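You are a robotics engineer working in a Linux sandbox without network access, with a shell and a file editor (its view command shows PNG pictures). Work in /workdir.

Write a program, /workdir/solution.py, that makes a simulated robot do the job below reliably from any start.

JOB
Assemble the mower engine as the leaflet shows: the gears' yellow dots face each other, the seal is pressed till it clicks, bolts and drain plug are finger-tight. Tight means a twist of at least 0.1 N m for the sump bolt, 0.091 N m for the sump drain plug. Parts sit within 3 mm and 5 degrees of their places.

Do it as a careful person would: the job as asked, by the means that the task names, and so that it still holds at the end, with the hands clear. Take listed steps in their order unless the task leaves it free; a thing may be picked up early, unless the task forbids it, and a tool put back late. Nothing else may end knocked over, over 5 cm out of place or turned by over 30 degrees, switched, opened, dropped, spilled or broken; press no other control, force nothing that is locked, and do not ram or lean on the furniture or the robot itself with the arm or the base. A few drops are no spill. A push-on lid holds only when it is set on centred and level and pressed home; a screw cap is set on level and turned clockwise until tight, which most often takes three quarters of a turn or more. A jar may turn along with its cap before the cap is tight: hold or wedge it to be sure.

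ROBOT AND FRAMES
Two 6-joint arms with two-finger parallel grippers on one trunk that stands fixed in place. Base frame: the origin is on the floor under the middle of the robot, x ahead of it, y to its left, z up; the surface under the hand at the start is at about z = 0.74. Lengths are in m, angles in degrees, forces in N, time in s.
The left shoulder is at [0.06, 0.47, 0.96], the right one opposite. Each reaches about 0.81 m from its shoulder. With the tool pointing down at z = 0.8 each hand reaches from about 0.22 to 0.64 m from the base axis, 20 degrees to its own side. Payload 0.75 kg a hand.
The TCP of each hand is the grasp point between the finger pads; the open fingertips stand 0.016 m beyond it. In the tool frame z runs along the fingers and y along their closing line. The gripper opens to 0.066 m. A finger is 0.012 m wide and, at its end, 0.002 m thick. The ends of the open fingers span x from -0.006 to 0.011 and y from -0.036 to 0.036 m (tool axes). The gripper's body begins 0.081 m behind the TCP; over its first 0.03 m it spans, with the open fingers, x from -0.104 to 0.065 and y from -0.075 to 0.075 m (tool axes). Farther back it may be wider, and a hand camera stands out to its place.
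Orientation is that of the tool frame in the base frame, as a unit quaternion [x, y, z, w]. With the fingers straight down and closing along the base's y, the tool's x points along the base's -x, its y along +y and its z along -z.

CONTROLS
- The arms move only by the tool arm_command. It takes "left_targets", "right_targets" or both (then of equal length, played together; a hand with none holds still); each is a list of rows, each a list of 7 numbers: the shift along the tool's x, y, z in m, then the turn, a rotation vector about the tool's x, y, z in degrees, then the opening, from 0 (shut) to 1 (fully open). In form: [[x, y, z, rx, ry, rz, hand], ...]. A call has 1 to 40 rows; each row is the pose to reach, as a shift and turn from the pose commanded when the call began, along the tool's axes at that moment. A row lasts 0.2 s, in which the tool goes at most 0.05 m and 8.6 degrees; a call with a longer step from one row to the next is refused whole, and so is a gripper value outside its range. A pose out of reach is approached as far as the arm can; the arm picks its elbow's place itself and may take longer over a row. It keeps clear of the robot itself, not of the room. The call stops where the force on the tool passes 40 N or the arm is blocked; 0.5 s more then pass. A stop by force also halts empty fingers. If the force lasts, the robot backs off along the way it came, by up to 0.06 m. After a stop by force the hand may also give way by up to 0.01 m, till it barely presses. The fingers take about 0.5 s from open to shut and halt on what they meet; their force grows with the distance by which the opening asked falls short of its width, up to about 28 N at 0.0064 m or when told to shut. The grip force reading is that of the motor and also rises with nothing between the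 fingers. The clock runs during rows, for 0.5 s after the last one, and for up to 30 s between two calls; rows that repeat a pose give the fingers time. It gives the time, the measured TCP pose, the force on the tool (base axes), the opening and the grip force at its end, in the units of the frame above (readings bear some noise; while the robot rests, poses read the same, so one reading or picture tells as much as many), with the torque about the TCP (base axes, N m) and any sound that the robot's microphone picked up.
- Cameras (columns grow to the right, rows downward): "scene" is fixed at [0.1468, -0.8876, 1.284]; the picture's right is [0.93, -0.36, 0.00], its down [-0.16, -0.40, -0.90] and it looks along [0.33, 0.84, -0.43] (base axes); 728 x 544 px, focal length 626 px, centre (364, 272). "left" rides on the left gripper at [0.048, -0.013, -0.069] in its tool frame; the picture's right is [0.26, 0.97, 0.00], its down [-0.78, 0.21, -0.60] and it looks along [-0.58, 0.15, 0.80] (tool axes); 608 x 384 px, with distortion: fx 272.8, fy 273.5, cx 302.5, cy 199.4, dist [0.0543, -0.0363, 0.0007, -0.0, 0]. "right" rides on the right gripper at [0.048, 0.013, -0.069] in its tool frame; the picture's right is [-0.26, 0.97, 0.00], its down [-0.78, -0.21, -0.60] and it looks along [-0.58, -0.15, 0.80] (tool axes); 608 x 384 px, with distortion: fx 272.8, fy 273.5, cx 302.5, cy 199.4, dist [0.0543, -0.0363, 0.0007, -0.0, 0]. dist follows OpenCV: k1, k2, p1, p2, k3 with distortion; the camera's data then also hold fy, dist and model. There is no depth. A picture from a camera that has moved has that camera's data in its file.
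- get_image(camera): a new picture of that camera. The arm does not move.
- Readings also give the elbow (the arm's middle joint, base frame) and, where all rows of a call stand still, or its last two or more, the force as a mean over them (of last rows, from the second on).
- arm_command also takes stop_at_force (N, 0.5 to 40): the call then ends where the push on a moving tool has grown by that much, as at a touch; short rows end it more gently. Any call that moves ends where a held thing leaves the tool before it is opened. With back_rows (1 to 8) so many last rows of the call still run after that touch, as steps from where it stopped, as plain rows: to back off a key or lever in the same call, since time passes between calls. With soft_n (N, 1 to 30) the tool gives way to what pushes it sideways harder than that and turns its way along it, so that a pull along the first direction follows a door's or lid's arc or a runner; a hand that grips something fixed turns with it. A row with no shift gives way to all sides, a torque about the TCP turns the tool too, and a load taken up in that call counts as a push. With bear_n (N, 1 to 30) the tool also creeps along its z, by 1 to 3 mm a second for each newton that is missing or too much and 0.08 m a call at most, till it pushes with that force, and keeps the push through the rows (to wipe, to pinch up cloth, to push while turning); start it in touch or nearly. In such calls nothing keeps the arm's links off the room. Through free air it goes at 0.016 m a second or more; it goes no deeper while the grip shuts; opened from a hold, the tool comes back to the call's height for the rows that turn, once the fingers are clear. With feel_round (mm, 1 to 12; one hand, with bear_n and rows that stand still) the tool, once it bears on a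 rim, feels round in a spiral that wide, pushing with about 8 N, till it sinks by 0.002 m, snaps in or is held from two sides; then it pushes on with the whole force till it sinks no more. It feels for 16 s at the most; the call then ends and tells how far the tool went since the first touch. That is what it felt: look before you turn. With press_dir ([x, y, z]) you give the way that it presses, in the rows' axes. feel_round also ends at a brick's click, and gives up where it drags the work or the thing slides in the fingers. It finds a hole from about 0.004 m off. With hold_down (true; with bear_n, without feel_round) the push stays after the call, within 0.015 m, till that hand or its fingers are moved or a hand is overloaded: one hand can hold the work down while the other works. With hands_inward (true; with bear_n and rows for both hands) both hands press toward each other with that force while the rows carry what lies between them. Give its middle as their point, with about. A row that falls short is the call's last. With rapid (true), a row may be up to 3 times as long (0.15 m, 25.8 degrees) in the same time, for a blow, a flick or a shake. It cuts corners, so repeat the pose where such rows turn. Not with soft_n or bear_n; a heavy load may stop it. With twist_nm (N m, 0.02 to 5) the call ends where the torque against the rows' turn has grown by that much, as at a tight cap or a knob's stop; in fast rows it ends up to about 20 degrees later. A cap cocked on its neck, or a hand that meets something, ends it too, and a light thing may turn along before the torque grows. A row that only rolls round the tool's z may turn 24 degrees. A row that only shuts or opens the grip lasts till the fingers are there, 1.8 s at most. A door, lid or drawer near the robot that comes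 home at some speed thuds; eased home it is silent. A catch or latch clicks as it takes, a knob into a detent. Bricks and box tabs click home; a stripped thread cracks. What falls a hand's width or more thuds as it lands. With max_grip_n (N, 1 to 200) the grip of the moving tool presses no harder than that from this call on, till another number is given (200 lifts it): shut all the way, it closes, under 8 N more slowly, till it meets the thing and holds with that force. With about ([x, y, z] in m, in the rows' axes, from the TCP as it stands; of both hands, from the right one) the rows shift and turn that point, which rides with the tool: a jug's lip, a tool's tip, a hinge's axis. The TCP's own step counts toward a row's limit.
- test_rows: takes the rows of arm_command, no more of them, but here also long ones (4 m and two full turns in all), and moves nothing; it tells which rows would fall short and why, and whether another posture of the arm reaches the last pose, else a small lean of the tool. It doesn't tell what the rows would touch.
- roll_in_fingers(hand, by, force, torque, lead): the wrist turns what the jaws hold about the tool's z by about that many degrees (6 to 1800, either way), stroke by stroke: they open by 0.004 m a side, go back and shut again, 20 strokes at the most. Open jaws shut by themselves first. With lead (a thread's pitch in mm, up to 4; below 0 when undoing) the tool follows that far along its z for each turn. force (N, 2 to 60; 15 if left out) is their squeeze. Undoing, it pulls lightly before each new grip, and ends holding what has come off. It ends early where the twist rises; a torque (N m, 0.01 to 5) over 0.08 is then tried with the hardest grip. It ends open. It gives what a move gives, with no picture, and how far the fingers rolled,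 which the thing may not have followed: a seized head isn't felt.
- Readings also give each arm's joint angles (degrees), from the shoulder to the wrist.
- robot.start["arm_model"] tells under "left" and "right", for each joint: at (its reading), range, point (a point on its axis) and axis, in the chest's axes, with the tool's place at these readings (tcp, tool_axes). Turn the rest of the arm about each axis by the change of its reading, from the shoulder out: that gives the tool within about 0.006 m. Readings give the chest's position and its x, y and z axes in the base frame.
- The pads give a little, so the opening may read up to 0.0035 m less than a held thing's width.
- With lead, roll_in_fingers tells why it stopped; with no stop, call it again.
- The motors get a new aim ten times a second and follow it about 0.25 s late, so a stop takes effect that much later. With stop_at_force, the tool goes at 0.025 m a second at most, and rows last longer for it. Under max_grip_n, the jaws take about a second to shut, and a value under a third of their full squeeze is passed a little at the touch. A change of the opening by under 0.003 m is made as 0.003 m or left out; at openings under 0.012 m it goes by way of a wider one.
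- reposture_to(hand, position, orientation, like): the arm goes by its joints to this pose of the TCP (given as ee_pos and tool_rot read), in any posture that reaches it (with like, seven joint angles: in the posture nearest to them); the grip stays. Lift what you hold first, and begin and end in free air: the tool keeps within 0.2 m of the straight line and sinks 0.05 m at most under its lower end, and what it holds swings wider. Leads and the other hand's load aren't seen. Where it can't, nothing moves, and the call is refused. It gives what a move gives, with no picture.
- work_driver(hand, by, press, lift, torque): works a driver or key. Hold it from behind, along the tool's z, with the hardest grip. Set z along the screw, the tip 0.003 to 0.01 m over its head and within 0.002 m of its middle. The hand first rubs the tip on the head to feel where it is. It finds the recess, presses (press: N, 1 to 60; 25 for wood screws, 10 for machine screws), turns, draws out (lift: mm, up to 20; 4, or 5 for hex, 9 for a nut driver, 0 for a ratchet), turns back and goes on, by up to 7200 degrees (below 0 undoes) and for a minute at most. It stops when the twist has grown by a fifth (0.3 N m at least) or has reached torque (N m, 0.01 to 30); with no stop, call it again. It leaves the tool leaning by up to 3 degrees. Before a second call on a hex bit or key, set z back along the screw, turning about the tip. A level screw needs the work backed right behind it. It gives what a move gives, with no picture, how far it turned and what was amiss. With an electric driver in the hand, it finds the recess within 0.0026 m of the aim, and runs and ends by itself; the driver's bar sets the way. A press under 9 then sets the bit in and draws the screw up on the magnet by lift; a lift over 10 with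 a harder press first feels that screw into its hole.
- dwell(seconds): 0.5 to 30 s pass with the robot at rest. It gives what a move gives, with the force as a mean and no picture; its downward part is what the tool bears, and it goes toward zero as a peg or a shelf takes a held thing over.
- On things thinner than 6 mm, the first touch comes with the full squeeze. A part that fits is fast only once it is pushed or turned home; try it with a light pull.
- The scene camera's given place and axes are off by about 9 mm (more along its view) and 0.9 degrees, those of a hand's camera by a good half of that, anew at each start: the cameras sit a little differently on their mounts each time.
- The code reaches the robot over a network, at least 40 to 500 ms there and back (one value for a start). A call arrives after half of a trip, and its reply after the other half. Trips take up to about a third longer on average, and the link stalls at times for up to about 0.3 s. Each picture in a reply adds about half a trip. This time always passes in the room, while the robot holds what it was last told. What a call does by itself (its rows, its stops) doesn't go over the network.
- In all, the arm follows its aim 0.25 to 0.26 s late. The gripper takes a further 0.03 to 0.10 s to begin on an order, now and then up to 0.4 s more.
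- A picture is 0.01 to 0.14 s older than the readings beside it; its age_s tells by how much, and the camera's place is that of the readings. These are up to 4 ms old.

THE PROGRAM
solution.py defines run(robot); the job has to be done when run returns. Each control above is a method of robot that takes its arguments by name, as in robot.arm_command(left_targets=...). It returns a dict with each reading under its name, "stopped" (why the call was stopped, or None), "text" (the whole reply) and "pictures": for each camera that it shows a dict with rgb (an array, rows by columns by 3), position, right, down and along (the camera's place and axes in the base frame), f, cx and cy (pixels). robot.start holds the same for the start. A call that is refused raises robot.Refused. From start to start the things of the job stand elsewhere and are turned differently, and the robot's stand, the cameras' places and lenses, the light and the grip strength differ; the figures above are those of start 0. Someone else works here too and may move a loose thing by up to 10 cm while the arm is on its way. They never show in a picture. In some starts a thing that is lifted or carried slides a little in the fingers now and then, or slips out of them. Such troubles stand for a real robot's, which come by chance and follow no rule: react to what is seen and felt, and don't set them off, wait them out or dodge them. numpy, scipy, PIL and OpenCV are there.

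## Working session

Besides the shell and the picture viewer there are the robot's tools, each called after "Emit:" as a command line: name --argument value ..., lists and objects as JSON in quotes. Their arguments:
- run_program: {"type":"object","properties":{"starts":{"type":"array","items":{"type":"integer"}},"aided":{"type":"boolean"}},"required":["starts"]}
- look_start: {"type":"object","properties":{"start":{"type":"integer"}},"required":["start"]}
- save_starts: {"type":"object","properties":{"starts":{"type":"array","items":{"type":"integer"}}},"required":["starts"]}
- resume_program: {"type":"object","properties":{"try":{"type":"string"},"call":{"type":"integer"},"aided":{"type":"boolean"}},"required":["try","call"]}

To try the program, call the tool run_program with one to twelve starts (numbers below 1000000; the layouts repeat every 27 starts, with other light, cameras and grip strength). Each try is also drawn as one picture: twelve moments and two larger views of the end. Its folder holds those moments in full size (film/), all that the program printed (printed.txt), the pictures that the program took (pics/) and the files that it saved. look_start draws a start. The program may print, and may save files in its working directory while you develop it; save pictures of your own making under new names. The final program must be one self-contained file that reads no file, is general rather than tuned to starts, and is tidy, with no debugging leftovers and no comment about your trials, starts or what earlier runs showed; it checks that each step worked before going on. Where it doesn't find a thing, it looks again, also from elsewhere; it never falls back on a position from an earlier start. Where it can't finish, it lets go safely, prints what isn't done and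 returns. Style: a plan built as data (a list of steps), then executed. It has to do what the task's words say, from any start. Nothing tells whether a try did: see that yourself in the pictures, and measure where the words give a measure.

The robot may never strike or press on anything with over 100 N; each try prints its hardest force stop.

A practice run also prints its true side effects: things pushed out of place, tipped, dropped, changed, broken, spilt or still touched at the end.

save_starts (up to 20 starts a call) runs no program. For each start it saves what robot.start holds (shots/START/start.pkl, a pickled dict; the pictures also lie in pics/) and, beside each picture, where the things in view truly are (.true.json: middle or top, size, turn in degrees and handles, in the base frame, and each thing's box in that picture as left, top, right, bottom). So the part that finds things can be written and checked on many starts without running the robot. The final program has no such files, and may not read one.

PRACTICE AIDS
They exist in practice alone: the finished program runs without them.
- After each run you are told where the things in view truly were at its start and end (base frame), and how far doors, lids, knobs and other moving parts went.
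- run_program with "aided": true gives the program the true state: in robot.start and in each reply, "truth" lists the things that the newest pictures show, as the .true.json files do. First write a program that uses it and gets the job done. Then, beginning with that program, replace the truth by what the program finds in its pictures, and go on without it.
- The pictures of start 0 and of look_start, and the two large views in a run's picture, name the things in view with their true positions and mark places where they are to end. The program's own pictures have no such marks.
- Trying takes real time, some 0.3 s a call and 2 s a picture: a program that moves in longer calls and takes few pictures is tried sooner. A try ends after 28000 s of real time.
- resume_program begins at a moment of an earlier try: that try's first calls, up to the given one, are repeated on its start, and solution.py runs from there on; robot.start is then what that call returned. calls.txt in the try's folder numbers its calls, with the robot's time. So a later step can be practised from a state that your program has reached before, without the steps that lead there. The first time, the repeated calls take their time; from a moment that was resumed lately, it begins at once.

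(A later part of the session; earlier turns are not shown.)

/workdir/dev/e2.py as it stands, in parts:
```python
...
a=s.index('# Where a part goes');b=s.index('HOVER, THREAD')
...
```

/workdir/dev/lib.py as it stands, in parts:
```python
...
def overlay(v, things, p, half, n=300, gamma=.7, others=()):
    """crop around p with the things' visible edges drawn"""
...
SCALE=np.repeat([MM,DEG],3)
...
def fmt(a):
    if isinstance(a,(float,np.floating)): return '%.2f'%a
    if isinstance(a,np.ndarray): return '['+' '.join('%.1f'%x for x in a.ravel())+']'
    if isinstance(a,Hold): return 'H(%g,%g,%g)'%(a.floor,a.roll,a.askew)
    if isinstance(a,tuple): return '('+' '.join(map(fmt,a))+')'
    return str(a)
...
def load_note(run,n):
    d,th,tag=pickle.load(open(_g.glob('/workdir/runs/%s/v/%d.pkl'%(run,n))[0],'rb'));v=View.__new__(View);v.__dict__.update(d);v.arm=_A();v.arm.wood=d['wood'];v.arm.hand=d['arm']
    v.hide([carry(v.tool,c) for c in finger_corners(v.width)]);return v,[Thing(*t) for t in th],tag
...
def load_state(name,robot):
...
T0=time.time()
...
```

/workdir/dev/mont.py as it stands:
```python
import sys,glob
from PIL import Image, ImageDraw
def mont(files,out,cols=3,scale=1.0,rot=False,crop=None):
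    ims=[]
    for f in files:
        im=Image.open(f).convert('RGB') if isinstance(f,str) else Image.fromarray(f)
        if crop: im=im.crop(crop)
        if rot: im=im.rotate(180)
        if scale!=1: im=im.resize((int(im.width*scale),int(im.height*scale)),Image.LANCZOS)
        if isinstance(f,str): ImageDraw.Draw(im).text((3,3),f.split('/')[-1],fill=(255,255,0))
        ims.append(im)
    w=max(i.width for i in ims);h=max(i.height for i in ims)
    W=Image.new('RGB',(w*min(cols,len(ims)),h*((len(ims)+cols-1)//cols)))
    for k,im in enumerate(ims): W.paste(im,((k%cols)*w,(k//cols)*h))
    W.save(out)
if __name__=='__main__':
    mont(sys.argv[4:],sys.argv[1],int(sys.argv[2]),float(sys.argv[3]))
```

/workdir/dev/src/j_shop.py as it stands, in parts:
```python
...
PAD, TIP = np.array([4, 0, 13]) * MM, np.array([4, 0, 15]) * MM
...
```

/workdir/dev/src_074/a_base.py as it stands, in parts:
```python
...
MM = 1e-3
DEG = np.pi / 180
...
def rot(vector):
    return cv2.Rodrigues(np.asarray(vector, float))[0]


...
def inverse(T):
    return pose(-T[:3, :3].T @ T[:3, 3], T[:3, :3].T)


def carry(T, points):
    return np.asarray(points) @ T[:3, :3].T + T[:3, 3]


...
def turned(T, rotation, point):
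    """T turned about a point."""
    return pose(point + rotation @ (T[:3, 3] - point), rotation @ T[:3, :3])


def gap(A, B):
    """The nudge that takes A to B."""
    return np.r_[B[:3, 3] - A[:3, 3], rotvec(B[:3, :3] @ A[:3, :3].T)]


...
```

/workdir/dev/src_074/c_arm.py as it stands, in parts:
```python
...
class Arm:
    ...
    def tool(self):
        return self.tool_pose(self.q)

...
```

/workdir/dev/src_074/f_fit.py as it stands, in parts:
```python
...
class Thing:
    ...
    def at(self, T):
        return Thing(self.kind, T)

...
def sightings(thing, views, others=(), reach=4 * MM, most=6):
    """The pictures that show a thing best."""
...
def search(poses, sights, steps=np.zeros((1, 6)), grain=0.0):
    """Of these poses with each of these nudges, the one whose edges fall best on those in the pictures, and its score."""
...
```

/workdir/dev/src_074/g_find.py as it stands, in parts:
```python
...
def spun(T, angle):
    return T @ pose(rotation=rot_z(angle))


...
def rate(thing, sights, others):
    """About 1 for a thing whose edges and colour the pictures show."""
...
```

View /workdir/v/a.png

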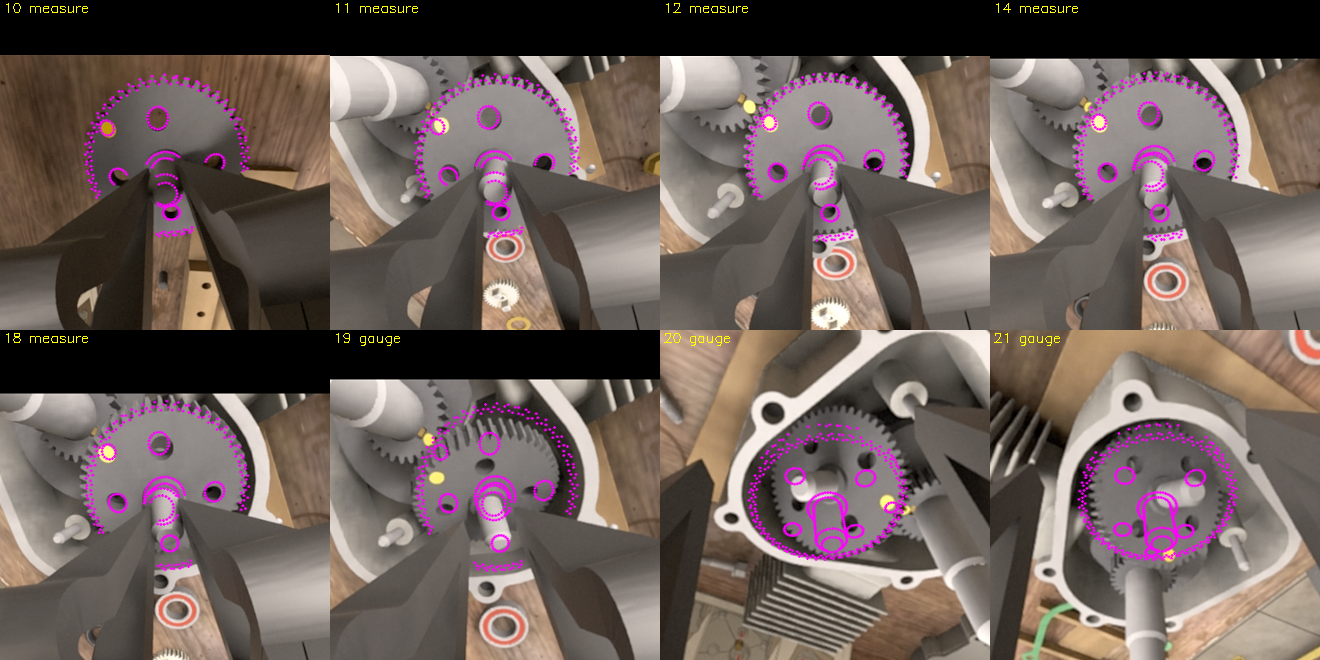

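```bash
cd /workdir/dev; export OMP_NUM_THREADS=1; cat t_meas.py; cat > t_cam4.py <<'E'
from lib import *
run='074_start92524'
S=load_state('/workdir/runs/%s/s1.pkl'%run,None);others=[t for t in S.things if t.kind!='camshaft']
v0,th0,_=load_note(run,10);inside=inverse(v0.tool)@th0[0].T
ims=[]
for n in (11,12):
    v,th,_=load_note(run,n);T0=v.tool@inside;c=th[0].at(T0);axes=v.tool[:3,:3];pinch=carry(v.tool,PAD)
    sights=sightings(c,[v],others,25*MM)
    slides=np.array([np.r_[axes@[x,y,z],0,0,0] for x in np.arange(-6,6.1,.5) for y in (-.5,0,.5) for z in np.arange(-6,8.1,.5)])*MM
    out=[]
    for sw in range(-14,15,2):
        for sp in range(-6,7,1):
            T,s=search([turned(spun(T0,sp*DEG),rot(axes[:,1]*sw*DEG),pinch)],sights,slides)
            out.append((s/.55,sw,sp,T))
    out.sort(key=lambda o:-o[0])
    for o in out[:5]: print(n,'%.2f'%o[0],o[1],o[2],fmt(gap(inside,inverse(v.tool)@o[3])/SCALE),'%.2f'%rate(c.at(o[3]),sightings(c.at(o[3]),[v],others),others))
    ims+=[overlay(v,[c],c.middle,.05,400),overlay(v,[c.at(out[0][3])],c.middle,.05,400)]
mont(ims,'/workdir/v/a.png',4)
E
python t_cam4.py; grep -h "slid?" -A1 ../runs/07[14]*/log.txt ../runs/064*/log.txt | grep -B1 "measure \(camshaft\|timing\|governor\)" | grep -v '^--' | cut -c1-110 | head -70
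```

```text
"""replays in-hand measures of a run offline: t_meas.py RUN n n n (each from the result of the one before)"""
from lib import *
import lib
run=sys.argv[1];ns=[int(a) for a in sys.argv[2:]];ims=[]
lib.note=lambda *a,**k: print(' '.join(map(fmt,a)))
v,th,_=load_note(run,ns[0]);L=Load.__new__(Load);L.thing=th[0];L.inside=inverse(v.tool)@th[-1].T;L.score=L.usual=1.2
for n in ns:
    v,th,_=load_note(run,n);A=v.arm;A.look=lambda:v;A.tool=v.tool;A.width=v.width;L.arm=A;t0=time.time();L.measure([]);print('  %.1fs'%(time.time()-t0))
    ims.append(overlay(v,[L.thing.at(L.T)],L.thing.at(L.T).middle,min(L.thing.radius*1.3+3*MM,.09),330))
mont(ims,'/workdir/v/a.png',4)
11 1.28 0 -3 [-0.5 0.0 4.0 -0.5 0.0 3.0] 1.29
11 1.26 2 -3 [1.0 0.0 4.8 -0.4 2.0 3.0] 1.26
11 1.17 -2 -3 [-2.0 0.0 3.6 -0.5 -2.0 3.0] 1.13
11 1.15 2 -4 [1.0 -0.5 4.8 -0.5 2.0 4.0] 1.12
11 1.13 4 -3 [2.4 -0.0 5.5 -0.4 4.0 3.0] 1.17
12 1.33 4 -5 [3.4 0.0 5.0 -0.6 4.0 5.0] 1.32
12 1.25 6 -5 [5.4 0.0 5.2 -0.5 6.0 5.0] 1.27
12 1.24 2 -5 [2.0 -0.0 3.8 -0.7 2.0 5.0] 1.21
12 1.18 4 -4 [3.9 0.5 4.0 -0.5 4.0 4.0] 1.17
12 1.15 2 -4 [2.0 0.5 4.3 -0.5 2.0 4.0] 1.11
  89   207 slid? 0.69 1.11 [-1.9 -0.1 -0.2 -0.1 2.8 1.5]
  89   207 measure timing gear [-1.1 -0.3 -1.1 -0.1 3.8 1.3] 1.10 37.20 #4
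 150   367 slid? 0.80 1.30 [-4.7 -0.6 1.5 1.3 -4.6 2.0]
 150   367 measure camshaft [-4.7 -0.6 1.5 1.3 -4.6 2.0] 1.30 13.30 #13
 217   818 slid? 0.82 1.12 [-1.0 0.3 3.1 0.0 -0.4 1.4]
 217   818 measure camshaft [-1.0 0.3 3.1 0.0 -0.4 1.4] 1.12 13.30 #15
 371  1155 slid? 0.36 1.18 [4.1 -0.0 3.6 0.2 1.9 0.3]
 371  1155 measure camshaft [4.1 -0.0 3.6 0.2 1.9 0.3] 1.18 13.30 #25
 121   278 slid? 0.42 1.22 [-2.0 -0.1 -0.5 0.3 0.1 -0.3]
 121   278 measure camshaft [-2.0 -0.1 -0.5 0.3 0.1 -0.3] 1.22 13.30 #10
 116   247 slid? 0.37 0.51 [16.7 0.3 -14.4 0.1 29.5 0.5]
 116   247 measure camshaft [0.3 -0.0 0.1 -0.3 -0.1 -0.3] 0.37 0.00 #11
 294  1033 slid? 0.52 0.70 [-0.2 0.5 -1.4 0.2 0.5 -1.4]
 294  1033 measure camshaft [-0.2 0.5 -1.4 0.2 0.5 -1.4] 0.70 13.40 #15
 179   526 slid? 0.94 1.21 [-1.7 -0.0 -0.3 1.3 -0.2 -1.6]
 179   526 measure camshaft [-1.7 -0.0 -0.3 1.3 -0.2 -1.6] 1.21 13.40 #15
 214   585 slid? 0.82 1.35 [3.3 -0.1 2.7 1.4 3.8 -1.6]
 214   585 measure camshaft [3.3 -0.1 2.7 1.4 3.8 -1.6] 1.35 13.40 #19
 175   367 slid? 0.88 1.00 [-3.0 -0.4 3.1 -0.1 -7.7 1.8]
 175   367 measure governor gear [-0.2 -0.1 0.2 0.0 -0.6 -0.8] 0.88 42.20 #17
 272   679 slid? 0.93 1.04 [-2.4 0.3 2.9 0.3 -3.3 0.6]
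 272   679 measure camshaft [-2.4 0.3 2.9 0.3 -3.3 0.6] 1.04 13.40 #27
 159   325 slid? 0.31 0.78 [-8.9 0.5 9.1 -0.2 -17.2 0.1]
 159   325 measure timing gear [-8.9 0.5 9.1 -0.2 -17.2 0.1] 0.78 0.00 #4
 160   325 slid? 0.78 1.20 [-3.2 -0.5 11.1 -0.7 4.5 1.0]
 160   325 measure timing gear [-3.2 -0.5 11.1 -0.7 4.5 1.0] 1.20 0.00 #5
 245   479 slid? 0.35 1.30 [2.2 -0.1 2.2 -0.9 3.4 -1.5]
 245   479 measure timing gear [2.2 -0.1 2.2 -0.9 3.4 -1.5] 1.30 37.00 #8
  90   202 slid? 0.18 0.53 [-11.9 0.2 0.5 -0.1 -32.5 0.0]
  90   202 measure timing gear [-11.9 0.2 0.5 -0.1 -32.5 0.0] 0.53 0.00 #4
 309   848 slid? 0.71 1.25 [-1.4 -0.2 6.1 0.6 0.4 -1.1]
 309   848 measure camshaft [-1.4 -0.2 6.1 0.6 0.4 -1.1] 1.25 13.30 #25
 324   865 slid? 0.73 1.26 [4.3 -0.4 0.3 0.8 3.5 -1.5]
 324   865 measure camshaft [4.3 -0.4 0.3 0.8 3.5 -1.5] 1.26 13.30 #26
 342   895 slid? 0.92 1.24 [2.0 -0.1 -0.7 0.3 -0.8 -0.6]
 342   895 measure governor gear [2.0 -0.1 -0.7 0.3 -0.8 -0.6] 1.24 41.80 #30
 122   269 slid? 0.60 0.80 [-6.3 -0.4 3.1 0.2 -10.0 -0.2]
 122   269 measure camshaft [-0.1 -0.0 0.6 -0.1 -0.8 0.4] 0.60 13.30 #11
 138   290 slid? 0.54 0.79 [-7.6 0.3 1.4 -0.1 -11.5 0.2]
 138   290 measure camshaft [-7.6 0.3 1.4 -0.1 -11.5 0.2] 0.79 13.30 #12
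 166   329 slid? 0.60 0.73 [14.5 -0.2 3.2 -0.3 19.9 0.8]
 166   329 measure camshaft [1.2 -0.1 0.1 0.1 0.9 0.3] 0.60 13.30 #14
 214   392 slid? 0.51 0.63 [7.2 0.0 0.8 0.1 8.5 0.3]
 214   392 measure camshaft [0.8 -0.0 0.1 0.0 0.7 0.1] 0.51 13.30 #17
 228   410 slid? 0.54 0.65 [16.2 -0.5 4.0 0.2 19.3 0.4]
 228   410 measure camshaft [1.3 0.0 -0.0 -0.0 1.2 0.1] 0.54 13.30 #18
 197   685 slid? 0.54 0.70 [11.7 0.4 1.8 -0.5 13.7 0.7]
 197   685 measure camshaft [5.6 -0.7 0.5 0.8 5.3 -0.6] 0.68 13.30 #17
 209   716 slid? 0.81 1.39 [6.4 -0.5 3.6 0.1 6.9 0.8]
 209   716 measure camshaft [6.4 -0.5 3.6 0.1 6.9 0.8] 1.39 13.40 #12
 150   280 slid? 0.53 1.20 [-2.6 -0.6 0.1 0.6 -0.5 0.0]
 150   280 measure camshaft [-2.6 -0.6 0.1 0.6 -0.5 0.0] 1.20 13.30 #15
 129   337 slid? 1.02 1.27 [-1.3 0.2 1.5 -0.5 0.7 0.4]
 129   337 measure camshaft [-1.3 0.2 0.1 -0.5 0.2 0.4] 1.25 13.30 #10
 484  1006 slid? 0.28 0.38 [-11.0 -0.1 2.7 -0.0 -5.1 0.2]
 484  1006 measure camshaft [0.2 0.3 -0.1 0.0 0.7 -0.1] 0.28 0.00 #21
 485  1006 slid? 0.28 0.40 [-10.7 0.4 2.2 -0.3 -5.0 0.2]
 485  1006 measure camshaft [0.1 0.3 -0.1 0.0 0.6 -0.1] 0.28 0.00 #22
 247   450 slid? 1.03 1.38 [6.0 -0.2 2.1 0.1 6.0 0.2]
 247   450 measure camshaft [6.0 -0.2 2.1 0.1 6.0 0.2] 1.38 13.30 #19
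```

View /workdir/v/a.png

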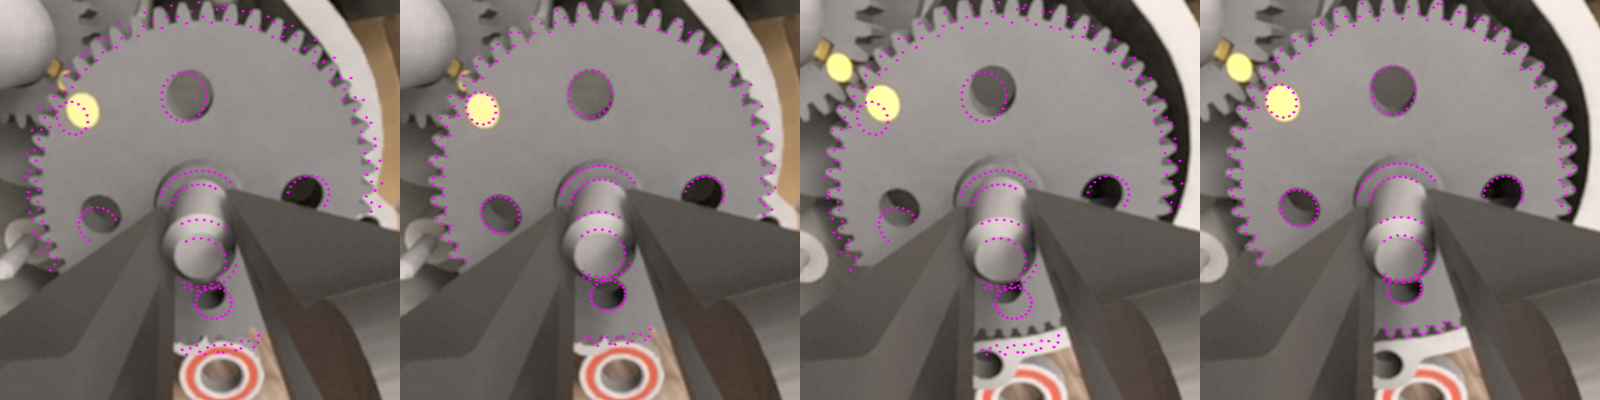

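```bash
cd /workdir; wc -l dev/src/*.py; grep -n "^class \|    def \|^def " dev/src/j_shop.py
```

```text
   206 dev/src/a_base.py
   189 dev/src/b_camera.py
   292 dev/src/c_arm.py
    16 dev/src/d_survey.py
   275 dev/src/e_shapes.py
   188 dev/src/f_fit.py
   346 dev/src/g_find.py
   178 dev/src/h_room.py
   215 dev/src/i_plan.py
   780 dev/src/j_shop.py
  2685 total
9:def slacks(sideways, height, tilt, spin):
14:def stroke_for(tool):
19:class Load:
22:    def __init__(self, arm, thing, hold, grip):
34:    def T(self):
38:    def grip(self):
42:    def lost(self):
45:    def tool_for(self, T):
48:    def tool_to_rest(self, T):
52:    def measure(self, others, doubt=0.93, earlier=None):
61:        def merit(fit):
66:        def drawn(T):
93:    def check(self, others):
104:class Shop:
107:    def __init__(self, robot):
114:    def loose(self):
117:    def others(self, without):
120:    def relief(self, without=None):
126:    def place_of(self, step, height):
134:    def move(self, arm, goal, opening=None):
142:        def room(way):
145:        def across(i, j, arch):
174:    def draw_in(self):
185:    def travel(self, arm, T, opening=None):
193:    def stand_over(self, point, tip, opening, rise, without=None, rolling=False, shunned=(), slope=np.zeros(3)):
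212:    def park(self, arms):
219:    def survey(self):
231:    def get_ready(self):
242:    def take_stock(self):
258:    def seek(self, thing):
272:    def recognise(self, arm, thing):
285:    def gauge(self, step, thing):
313:    def close_on(self, thing, pick):
342:    def grasp(self, thing, pick):
350:    def take(self, thing, pick):
358:    def let_go(self, rise):
365:    def put_down(self, T):
377:    def lay_aside(self):
384:    def easiest(self, thing):
387:    def shift(self, thing):
396:    def uncover(self, thing):
402:    def turn_over(self, camshaft):
421:    def bring(self, routes, detour):
439:    def push(self, routes):
459:    def rake(self, thing):
480:    def dislodge(self, thing):
491:    def make_room(self):
496:        def hemmed_in(thing):
514:    def fetch(self, step):
539:    def mount(self, step):
549:    def screw(self, step, thing, proud):
576:    def touch(self, point, proud, opening, rise, thing):
587:    def press(self, step, thing, proud):
604:    def coax(self, step, thing, proud):
616:    def secure(self, step, thing):
621:        def silent():
639:    def free_hands(self):
650:    def mishap(self, trouble):
657:    def carry_out(self, number, step):
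684:class Insertion:
687:    def __init__(self, shop, step, goal):
692:    def part_at(self, height):
695:    def tool_at(self, height):
699:    def height(self):
703:    def astray(self):
706:    def lower(self, mouth, aside):
714:    def enters(self, mouth, attempt):
734:    def caught(self):
743:    def run(self):
766:def run(robot):
```

```bash
cd /workdir; sed -n 1,420p dev/src/j_shop.py
```

```text
# ---------------------------------------------------------------------------- the work

PAD, TIP = np.array([4, 0, 13]) * MM, np.array([4, 0, 15]) * MM
SEEN, PLAIN, FLUSH = 0.62, 0.85, 2 * MM


def slacks(sideways, height, tilt, spin):
    """Weights for a nudge, from how much is allowed in mm and degrees."""
    return np.diag(1 / np.r_[np.array([sideways, sideways, height]) * MM, np.array([tilt, tilt, spin]) * DEG])


def stroke_for(tool):
    """How far the fingers can roll a hexagon in one go."""
    return (120 if tool[2, 2] < -np.cos(7 * DEG) else 60) * DEG


class Load:
    """A thing in the fingers."""

    def __init__(self, arm, thing, hold, grip):
        self.arm, self.thing, self.hold, self.origin = arm, thing, hold, thing.T
        self.score, self.usual, self.doubtful = 1.2, 1.2, False
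        inside = inverse(arm.tool) @ thing.T
        pinched = carry(inside, carry(grip, PAD))
        if not hold.roll:
            inside = turned(inside, righting(inside[:3, 2], unit(inside[:3, 2] * [1, 0, 1])), pinched)
        if thing.kind in THREADED:
            inside = spun(inside, wrap(bearing(inside[1, :2]) - 90 * DEG, 60 * DEG))
        self.inside = self.at_first = shifted(inside, [0, -pinched[1], 0])

    @property
    def T(self):
        return self.arm.tool @ self.inside

    @property
    def grip(self):
        return inverse(self.inside)

    @property
    def lost(self):
        return self.score < 0.5 or self.arm.width < (0.75 * self.hold.width - 1.5) * MM

    def tool_for(self, T):
        return T @ self.grip

    def tool_to_rest(self, T):
        """The tool's pose for setting it down. If it has swung too far, the bench has to turn it back."""
        return T @ inverse(self.at_first) if self.arm.joints_for(self.tool_for(T)) is None else self.tool_for(T)

    def measure(self, others, doubt=0.93, earlier=None):
        """Looks how the thing lies in the fingers; under this share of its usual score, also whether it has slid or swung."""
        view = self.arm.look()
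        views = [view]
        if earlier:
            earlier.T = view.T
            views.append(earlier)
        axes, pinch, own = view.tool[:3, :3], carry(view.tool, PAD), self.T[:3, 2]

        def merit(fit):
            """The farther off a fit is, the better it has to be."""
            moved = norm(self.thing.at(fit[1]).points(50) - self.thing.at(self.T).points(50)).mean()
            return fit[0] - min(moved / (16 * MM), 0.27)

        def drawn(T):
            thing, lever = self.thing.at(T), T[:3, 3] - pinch
            likely = np.vstack([freedom((0.7, 0.3, 0.7), (2 if thing.kind == 'gasket' else 0.5, 2, 0), axes, lever),
                                np.r_[np.cross(own, lever), own] * DEG])
            thing.T = refine(T, sightings(thing, views, others, 8 * MM), likely, (5, 3, 2, 1.5, 1.5))
            return rate(thing, sightings(thing, views, others), others), thing.T

        (score, T), self.doubtful = drawn(self.T), False
        if score < doubt * self.usual:
            sights = sightings(self.thing.at(self.T), views, others, 25 * MM)
            swings = [axes[:, 1] * a for a in range(-32, 33, 4)]
            if self.thing.kind == 'gasket':
                swings += [axis * a for axis in (own, axes[:, 0]) for a in range(-12, 13, 2)]
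            slides = np.array([np.r_[axes @ [x, 0, z], 0, 0, 0] for x in range(-9, 10) for z in range(-10, 11)]) * MM
            guesses = [search([turned(self.T, rot(swing * DEG), pinch)], sights, slides, 1.5 * MM) for swing in swings]
            guesses = sorted(guesses, key=lambda guess: -guess[1])[:5] + [search([self.T], sights, slides / 3, MM)]
            fits = [drawn(drawn(guess)[1]) for guess, _ in guesses]
            other = max(fits, key=lambda fit: fit[0])  #dev
            note('slid?', score, other[0], gap(self.inside, inverse(view.tool) @ other[1]) / SCALE) if other[0] > score + 0.1 else 0  #dev
            score, T = max([(score, T), *fits], key=merit)
            self.doubtful = any(fit[0] > score + 0.1 for fit in fits)
        note('measure', self.thing.kind, gap(self.inside, inverse(view.tool) @ T) / SCALE, score, self.arm.width / MM, view=view, things=[self.thing.at(T), self.thing.at(self.T)])  #dev
        self.score, self.usual = score, max(score, self.usual)
        if score > 0.5:
            self.inside = inverse(view.tool) @ T
        return view

    def check(self, others):
        before, view = self.inside, self.measure(others)
        if self.thing.kind in SLIM and (self.doubtful or self.score < 0.5 or norm(gap(before, self.inside)[:3]) > 1.5 * MM):
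            # What lies behind a slim part may be taken for it, but not in two pictures from different heights.
            self.inside = before
            self.arm.lift(15 * MM)
            self.measure(others, earlier=view)
        if self.lost:
            raise Trouble('the %s is not in the fingers' % self.thing.kind)


class Shop:
    """The two arms and what is known of the things on the bench."""

    def __init__(self, robot):
        self.robot = robot
        self.arms = [Arm(robot, hand) for hand in ('left', 'right')]
        self.things, self.mounted, self.bench, self.surveys = [], [], None, 0
        self.busy, self.load, self.views, self.strokes = None, None, [], 16

    @property
    def loose(self):
        return [thing for thing in self.things if thing.kind not in FIXTURES and thing not in self.mounted]

    def others(self, without):
        return [thing for thing in self.things if thing is not without]

    def relief(self, without=None):
        """The other things, as the hand has to keep clear of them. It may touch what the thin washer lies on."""
        thin = without and without.kind == 'washer'
        return Relief([other.at(shifted(other.T, -UP * 4 * MM)) if thin and rests_on(without, other) else other
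                       for other in self.others(without)])

    def place_of(self, step, height):
        for thing in self.things:
            if thing.kind == 'crankcase':
                return thing.T @ pose(np.r_[step.at, height] * MM, rot_z(step.turn))
        raise Trouble('the crankcase is not to be seen')

    # ------------------------------------------------------------------------ getting about

    def move(self, arm, goal, opening=None):
        """Brings an arm to these readings by a way that is clear of everything, and sets the fingers once it is up."""
        load = self.load if self.load and self.load.arm is arm else None
        opening = arm.opening if opening is None else opening
        relief, points = self.relief(load and load.thing), hand_points(max(arm.width, opening))
        if load:
            points = np.vstack([points, load.thing.at(load.inside).points(400)])

        def room(way):
            return relief.room(np.array([arm.tool_pose(q) for q in way]), points, 0.6, 12 * MM)

        def across(i, j, arch):
            t = np.linspace(0, 1, int(np.abs((up[i] - down[j]) * [3, 3, 2, 1, 1, 0.7]).sum() / (5 * DEG)) + 3)[:, None]
            return up[i] + (down[j] - up[i]) * t - np.sin(np.pi * t) * SHOULDER * arch * 5 * DEG

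        if arm is not self.busy:
            # A stop of the other arm may have reset this one's commanded pose.
            self.busy, arm.sure = arm, False
        arm.resume()
        if load and arm.strained:
            self.draw_in()
        up, down = arm.ladder(arm.q), arm.ladder(goal)
        rungs = [range(room(ladder).argmax(), len(ladder), 2) for ladder in (up, down)]
        best = -1.0, None
        for choice in sorted(itertools.product(*rungs, (0, 1, 2, 4)), key=lambda c: c[0] + c[1] + 2.5 * c[2]):
            best = max(best, (room(across(*choice)).min(), choice))
            if best[0] > 11 * MM:
                break
        note('move', arm.hand, best) if best[0] < 11 * MM else 0  #dev
        if best[0] < 2 * MM:
            raise Trouble('there is no clear way for the %s arm' % arm.hand)
        i, j, _ = best[1]
        rising, over, sinking = (arm.paced(way, pace) if len(way) > 1 else []
                                 for way, pace in ((up[:i + 1], 0.55), (across(*best[1]), 1.0), (down[j::-1], 0.55)))
        onward = over + sinking + [goal]
        opens = rising and opening > arm.opening
        for path, fingers in [(rising, arm.opening), (onward, opening)] if opens else [(rising + onward, opening)]:
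            if not arm.follow(path, opening=fingers):
                raise Trouble('the %s arm was stopped on its way' % arm.hand)

    def draw_in(self):
        """Hauls the load toward the shoulder, high enough to pass over what is in the way."""
        arm, relief = self.load.arm, self.relief(self.load.thing)
        inward = unit((arm.chain.shoulder - arm.tool[:3, 3]) * [1, 1, 0])
        points = self.load.thing.at(self.load.inside).points()
        for rise in np.arange(30, 150, 10) * MM:
            way = np.array([shifted(arm.tool, UP * rise + inward * step * MM) for step in range(-10, 120, 10)])
            if relief.room(way, points, 0.6, 12 * MM).min() > 11 * MM:
                break
        arm.haul(shifted(arm.tool, UP * rise))

    def travel(self, arm, T, opening=None):
        """Brings a tool to a pose, with the other arm out of the way."""
        goal = arm.joints_for(T)
        if goal is None:
            raise Trouble('the %s arm does not reach' % arm.hand)
        self.park([other for other in self.arms if other is not arm])
        self.move(arm, goal, opening)

    def stand_over(self, point, tip, opening, rise, without=None, rolling=False, shunned=(), slope=np.zeros(3)):
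        """Brings a point of a hand over a point, as upright as it reaches and with one finger up a slope; returns the arm and its pose down there."""
        relief, options = self.relief(without), []
        stances = [(0, turn) for turn in range(-150, 151, 15)] + list(itertools.product(range(2, 33, 2), (0, -15, 15, -30, 30)))
        for arm, (slant, turn) in itertools.product(self.arms, np.array(stances) * DEG):
            axes = tool_axes(bearing(point - arm.chain.shoulder) + turn, slant)
            # Slanting fingers dip as they roll.
            tool = pose(point + UP * rolling * np.sin(slant) * 10 * MM, axes) @ pose(-tip)
            sweep = np.array([spun(tool, side * stroke_for(tool) / 2) for side in (np.linspace(-1, 1, 7) if rolling else (0,))])
            cost = awkwardness(arm, sweep, rise, relief, opening).max() + slant / (4 * DEG) + abs(turn) / (90 * DEG)
            cost += sum(12 * np.exp(-norm(carry(tool, arm.mount[:3, 3]) - view.eye) / (60 * MM)) for view in shunned)
            options.append((cost + 200 * (slope @ axes[:, 0]) ** 2 + 0.5 * (arm is not self.busy), arm, tool))
        cost, arm, tool = cheapest(options)
        note('stand', arm.hand, cost, float(np.arccos(-tool[2, 2]) / DEG))  #dev
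        if not np.isfinite(cost):
            raise Trouble('no hand reaches the engine')
        self.travel(arm, shifted(tool, UP * rise), opening)
        return arm, tool

    def park(self, arms):
        for arm in sorted(arms, key=lambda arm: -arm.side * arm.tool[1, 3]):
            if np.abs(arm.q - station(arm, *PARK))[:5].max() > 5 * DEG:
                self.move(arm, station(arm, *PARK))

    # ------------------------------------------------------------------------ looking

    def survey(self):
        """Pictures of the whole bench from both hands, each time from other places."""
        aside = np.array([3, 0, 0, 0, 0, 12]) * DEG * (0, 1, -1, 2, -2)[self.surveys % 5]
        views, self.surveys = [], self.surveys + 1
        self.park(self.arms)
        for arm in self.arms:
            for place in SURVEY:
                self.move(arm, np.clip(station(arm, *place) + aside, Chain.LOW, Chain.HIGH), OPEN)
                views.append(arm.look())
            self.park([arm])
        return views

    def get_ready(self):
        views = self.survey()
        while calibrate(self.arms, views) < 20:
            if self.surveys == 3:
                raise Trouble('the grain of the bench does not show')
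            views += self.survey()
        for arm in self.arms:
            find_fingertips(arm, views)
        self.views, (self.things, self.bench) = views, find_all(views, EVERYTHING, [])
        keep(self, views)  #dev

    def take_stock(self):
        """Looks the bench over again, and seeks the things that are not where they were."""
        views = self.survey()
        for thing in self.loose:
            seen = fit(thing, views, self.things)
            note('stock', thing.kind, thing.middle, seen.score) if seen.score < 0.9 else 0  #dev
            if seen.score > 0.8:
                thing.T = seen.T
            else:
                self.things.remove(thing)
        missing = Counter(EVERYTHING) - Counter(thing.kind for thing in self.things)
        found = find_all(views, list(missing.elements()), self.things, self.bench)[0]
        note('found', *[(t.kind, t.middle / MM, float(lean(t.T) / DEG), t.score) for t in found])  #dev
        self.things += found
        keep(self, views)  #dev

    def seek(self, thing):
        """Finds a thing that has been pushed about, from those places of the survey that show its spot best."""
        others, views = self.others(thing), []
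        for view in sorted((sight.view for sight in sightings(thing, self.views, others)), key=self.views.index):
            self.park([arm for arm in self.arms if arm is not view.arm])
            self.move(view.arm, view.q)
            carried = [self.load.thing.at(self.load.T).points(20)] if self.load and self.load.arm is view.arm else []
            views.append(view.arm.look(carried))
        found, _ = find_all(views, [thing.kind], others, self.bench, thing.middle[:2] - 0.12, (0.24, 0.24))
        note('sought', thing.middle / MM, *[(t.kind, t.middle / MM, float(lean(t.T) / DEG), t.score) for t in found], view=views[0], things=found)  #dev
        if not found:
            raise Trouble('the %s has rolled away' % thing.kind)
        thing.T = found[0].T

    def recognise(self, arm, thing):
        """Looks whether a thing is still about where it was, and notes more exactly where."""
        view = arm.look()
        seen = fit(thing, [view], self.things, 3 * MM, respin=False)
        if seen.score < 0.85:
            other = fit(thing, [view], self.things, 12 * MM)
            seen = other if other.score > seen.score + 0.1 else seen
        note('recognise', thing.kind, gap(thing.T, seen.T) / SCALE, seen.score, view=view, things=[seen])  #dev
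        if seen.score > SEEN:
            thing.T = seen.T
        elif visible(thing.points(60), view, self.others(thing)).mean() > 0.3:
            raise Trouble('the %s is not where it was' % thing.kind)

    def gauge(self, step, thing):
        """Looks how high a part stands over its seat; from elsewhere too, if that is not plain to see."""
        seat, others, views = self.place_of(step, step.seat), self.others(thing), []
        there = thing.at(spun(seat, bearing((inverse(seat) @ thing.T)[:, 0])))
        ahead = np.array([-0.6, 0, 0.8]) * max(65 * MM, 1.3 * thing.radius)
        for attempt in range(3):
            if attempt or step.kind in BROAD:
                self.stand_over(there.middle, ahead, OPEN, 0.0, shunned=views)
            views.append(self.busy.look())
            highest = step.mouths[0] if attempt == 2 else step.release
            seen = fit_on_axis(there, views, others, max(highest - step.seat, 24) * MM)
            proud = (carry(seen.T, feet(step.kind))[:, 2] - seat[2, 3]).max()
            note('gauge', thing.kind, gap(seat, seen.T) / SCALE, proud / MM, seen.score, view=views[-1], things=[seen])  #dev
            if seen.score > PLAIN and (attempt or not FLUSH < proud < 2 * FLUSH):
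                break
        if seen.score < (0.8 if step.kind in BROAD else SEEN):
            self.mounted.remove(thing)
            raise Trouble('the %s does not show in its place' % step.kind)
        thing.T = seen.T
        if LOOKS[step.kind].dot:
            # One tooth looks like the next, so a plain dot has the last word.
            T, shine = face_dot(seen, sightings(seen, views, others), others)
            if shine > 1.2 and abs(gap(seen.T, T)[5]) * LOOKS[step.kind].dot > 3:
                thing.T = T
        return proud

    # ------------------------------------------------------------------------ handling

    def close_on(self, thing, pick):
        """From right above, goes down to a thing and grips it."""
        arm, tool = pick.arm, thing.T @ pick.grip
        near = shifted(tool, UP * np.clip(thing.points()[:, 2].max() - carry(tool, PAD)[2] + 5 * MM, 8 * MM, 22 * MM))
        arm.glide(near)
        arm.settle(near, carry(near, PAD), slacks(1, 1.5, 1.5, 1.5), 5)
        if thing.kind in THIN:
            # A thin thing may need the fingertips right on the bench, but they must not drag there.
            arm.poise(tool, carry(tool, PAD), slacks(0.8, 1.2, 1, 1))
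            arm.dip(arm.tool[2, 3] - tool[2, 3] + 0.7 * MM)
            note('touch', gap(arm.tool, tool) / SCALE, arm.force)  #dev
            arm.relax()
        else:
            arm.glide(tool, 0.03)
            arm.settle(tool, carry(tool, PAD), slacks(1, 0.7, 1.5, 1.5), 6)
        note('at grip', gap(arm.tool, tool) / SCALE)  #dev
        if norm(carry(arm.tool, PAD) - carry(tool, PAD)) > 4 * MM:
            raise Trouble('the %s hand does not get down to the %s' % (arm.hand, thing.kind))
        self.recognise(arm, thing)
        if norm(carry(thing.T @ pick.grip, PAD) - carry(tool, PAD)) > 4 * MM:
            raise Trouble('the %s has moved under the fingers' % thing.kind)
        if thing.kind in GENTLE:
            arm.pinch(GENTLE[thing.kind])
        else:
            arm.grip(0.0)
        arm.burden = BURDENS.get(thing.kind, 0.0)
        self.load = Load(arm, thing, pick.hold, squared(pick.grip, pick.hold))
        note('shut', arm.width / MM, arm.reply[arm.hand + '_finger_force'], gap(inverse(pick.grip), self.load.inside) / SCALE)  #dev

    def grasp(self, thing, pick):
        arm, relief = pick.arm, self.relief(thing)
        widths = np.minimum(pick.hold.across * MM + np.array([12, 9, 6]) * MM, OPEN)
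        _, opening = cheapest((awkwardness(arm, thing.T @ pick.grip[None], HOVER, relief, w)[0] - w / (8 * MM), w) for w in widths)
        self.travel(arm, shifted(thing.T @ pick.grip, UP * HOVER), opening)
        self.recognise(arm, thing)
        self.close_on(thing, pick)

    def take(self, thing, pick):
        self.grasp(thing, pick)
        if pick.arm.strained:
            self.draw_in()
        else:
            pick.arm.lift(HOVER)
        self.load.check(self.others(thing))

    def let_go(self, rise):
        load, arm = self.load, self.load.arm
        arm.relax()
        load.thing.T, self.load, arm.burden = load.T, None, 0.0
        arm.grip(min(max(load.hold.across * MM, arm.width) + 5 * MM, OPEN))
        arm.lift(rise)

    def put_down(self, T):
        load, arm = self.load, self.load.arm
        self.travel(arm, shifted(load.tool_to_rest(T), UP * HOVER))
        load.measure(self.others(load.thing))
        tool = load.tool_to_rest(T)
        arm.glide(shifted(tool, UP * 6 * MM))
        arm.settle(shifted(tool, UP * 6 * MM), T[:3, 3], slacks(1.5, 2, 1, 3), 3)
        arm.glide(shifted(tool, UP * -1 * MM), 0.02, free=False)
        note('down', gap(load.T, T) / SCALE)  #dev
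        self.let_go(HOVER)
        load.thing.T = pose([*load.thing.T[:2, 3], T[2, 3]], T[:3, :3])

    def lay_aside(self):
        """Sets the load down on a free place, or else where it came from."""
        load = self.load
        routes = (Tipping if load.hold == UPENDED else Routes)(self, step_of(load.thing), load.thing)
        spot = None if load.thing.kind in BROAD else routes.stopover(load.arm, load.grip, load.hold)[1]
        self.put_down(load.origin if spot is None else spot)

    def easiest(self, thing):
        return easy_picks(self.arms, thing, self.relief(thing))[0]

    def shift(self, thing):
        """Moves a thing to a free place."""
        pick = self.easiest(thing)
        if not np.isfinite(pick.cost):
            raise Trouble('no hand gets at the %s' % thing.kind)
        self.take(thing, pick)
        self.lay_aside()
        self.recognise(self.busy, thing)

    def uncover(self, thing):
        """Lays aside what lies on a thing."""
        for other in self.loose:
            if rests_on(other, thing):
                self.shift(other)

    def turn_over(self, camshaft):
        """Tips the camshaft right side up, or else moves it to where that can be done."""
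        routes = Tipping(self, step_of(camshaft), camshaft)
        pick = routes.direct(camshaft.T, routes.relief)
        note('tipping', pick.cost, self.easiest(camshaft).cost)  #dev
        if pick.cost > CORNERED:
            self.shift(camshaft)
        else:
            self.grasp(camshaft, pick)
            arm, (poses, back) = pick.arm, routes.arc(self.load.T, 20)
            arm.burden = 0.0
            arm.follow(arm.readings(poses @ self.load.grip), free=False)
            note('tipped', gap(self.load.T, poses[-1]) / SCALE, arm.force, view=arm.look(), things=[camshaft.at(self.load.T)])  #dev
            camshaft.T, self.load = poses[-1], None
            arm.grip(26 * MM)
            arm.glide(shifted(arm.tool, back), 0.03)
            arm.lift(HOVER)
        self.seek(camshaft)
```

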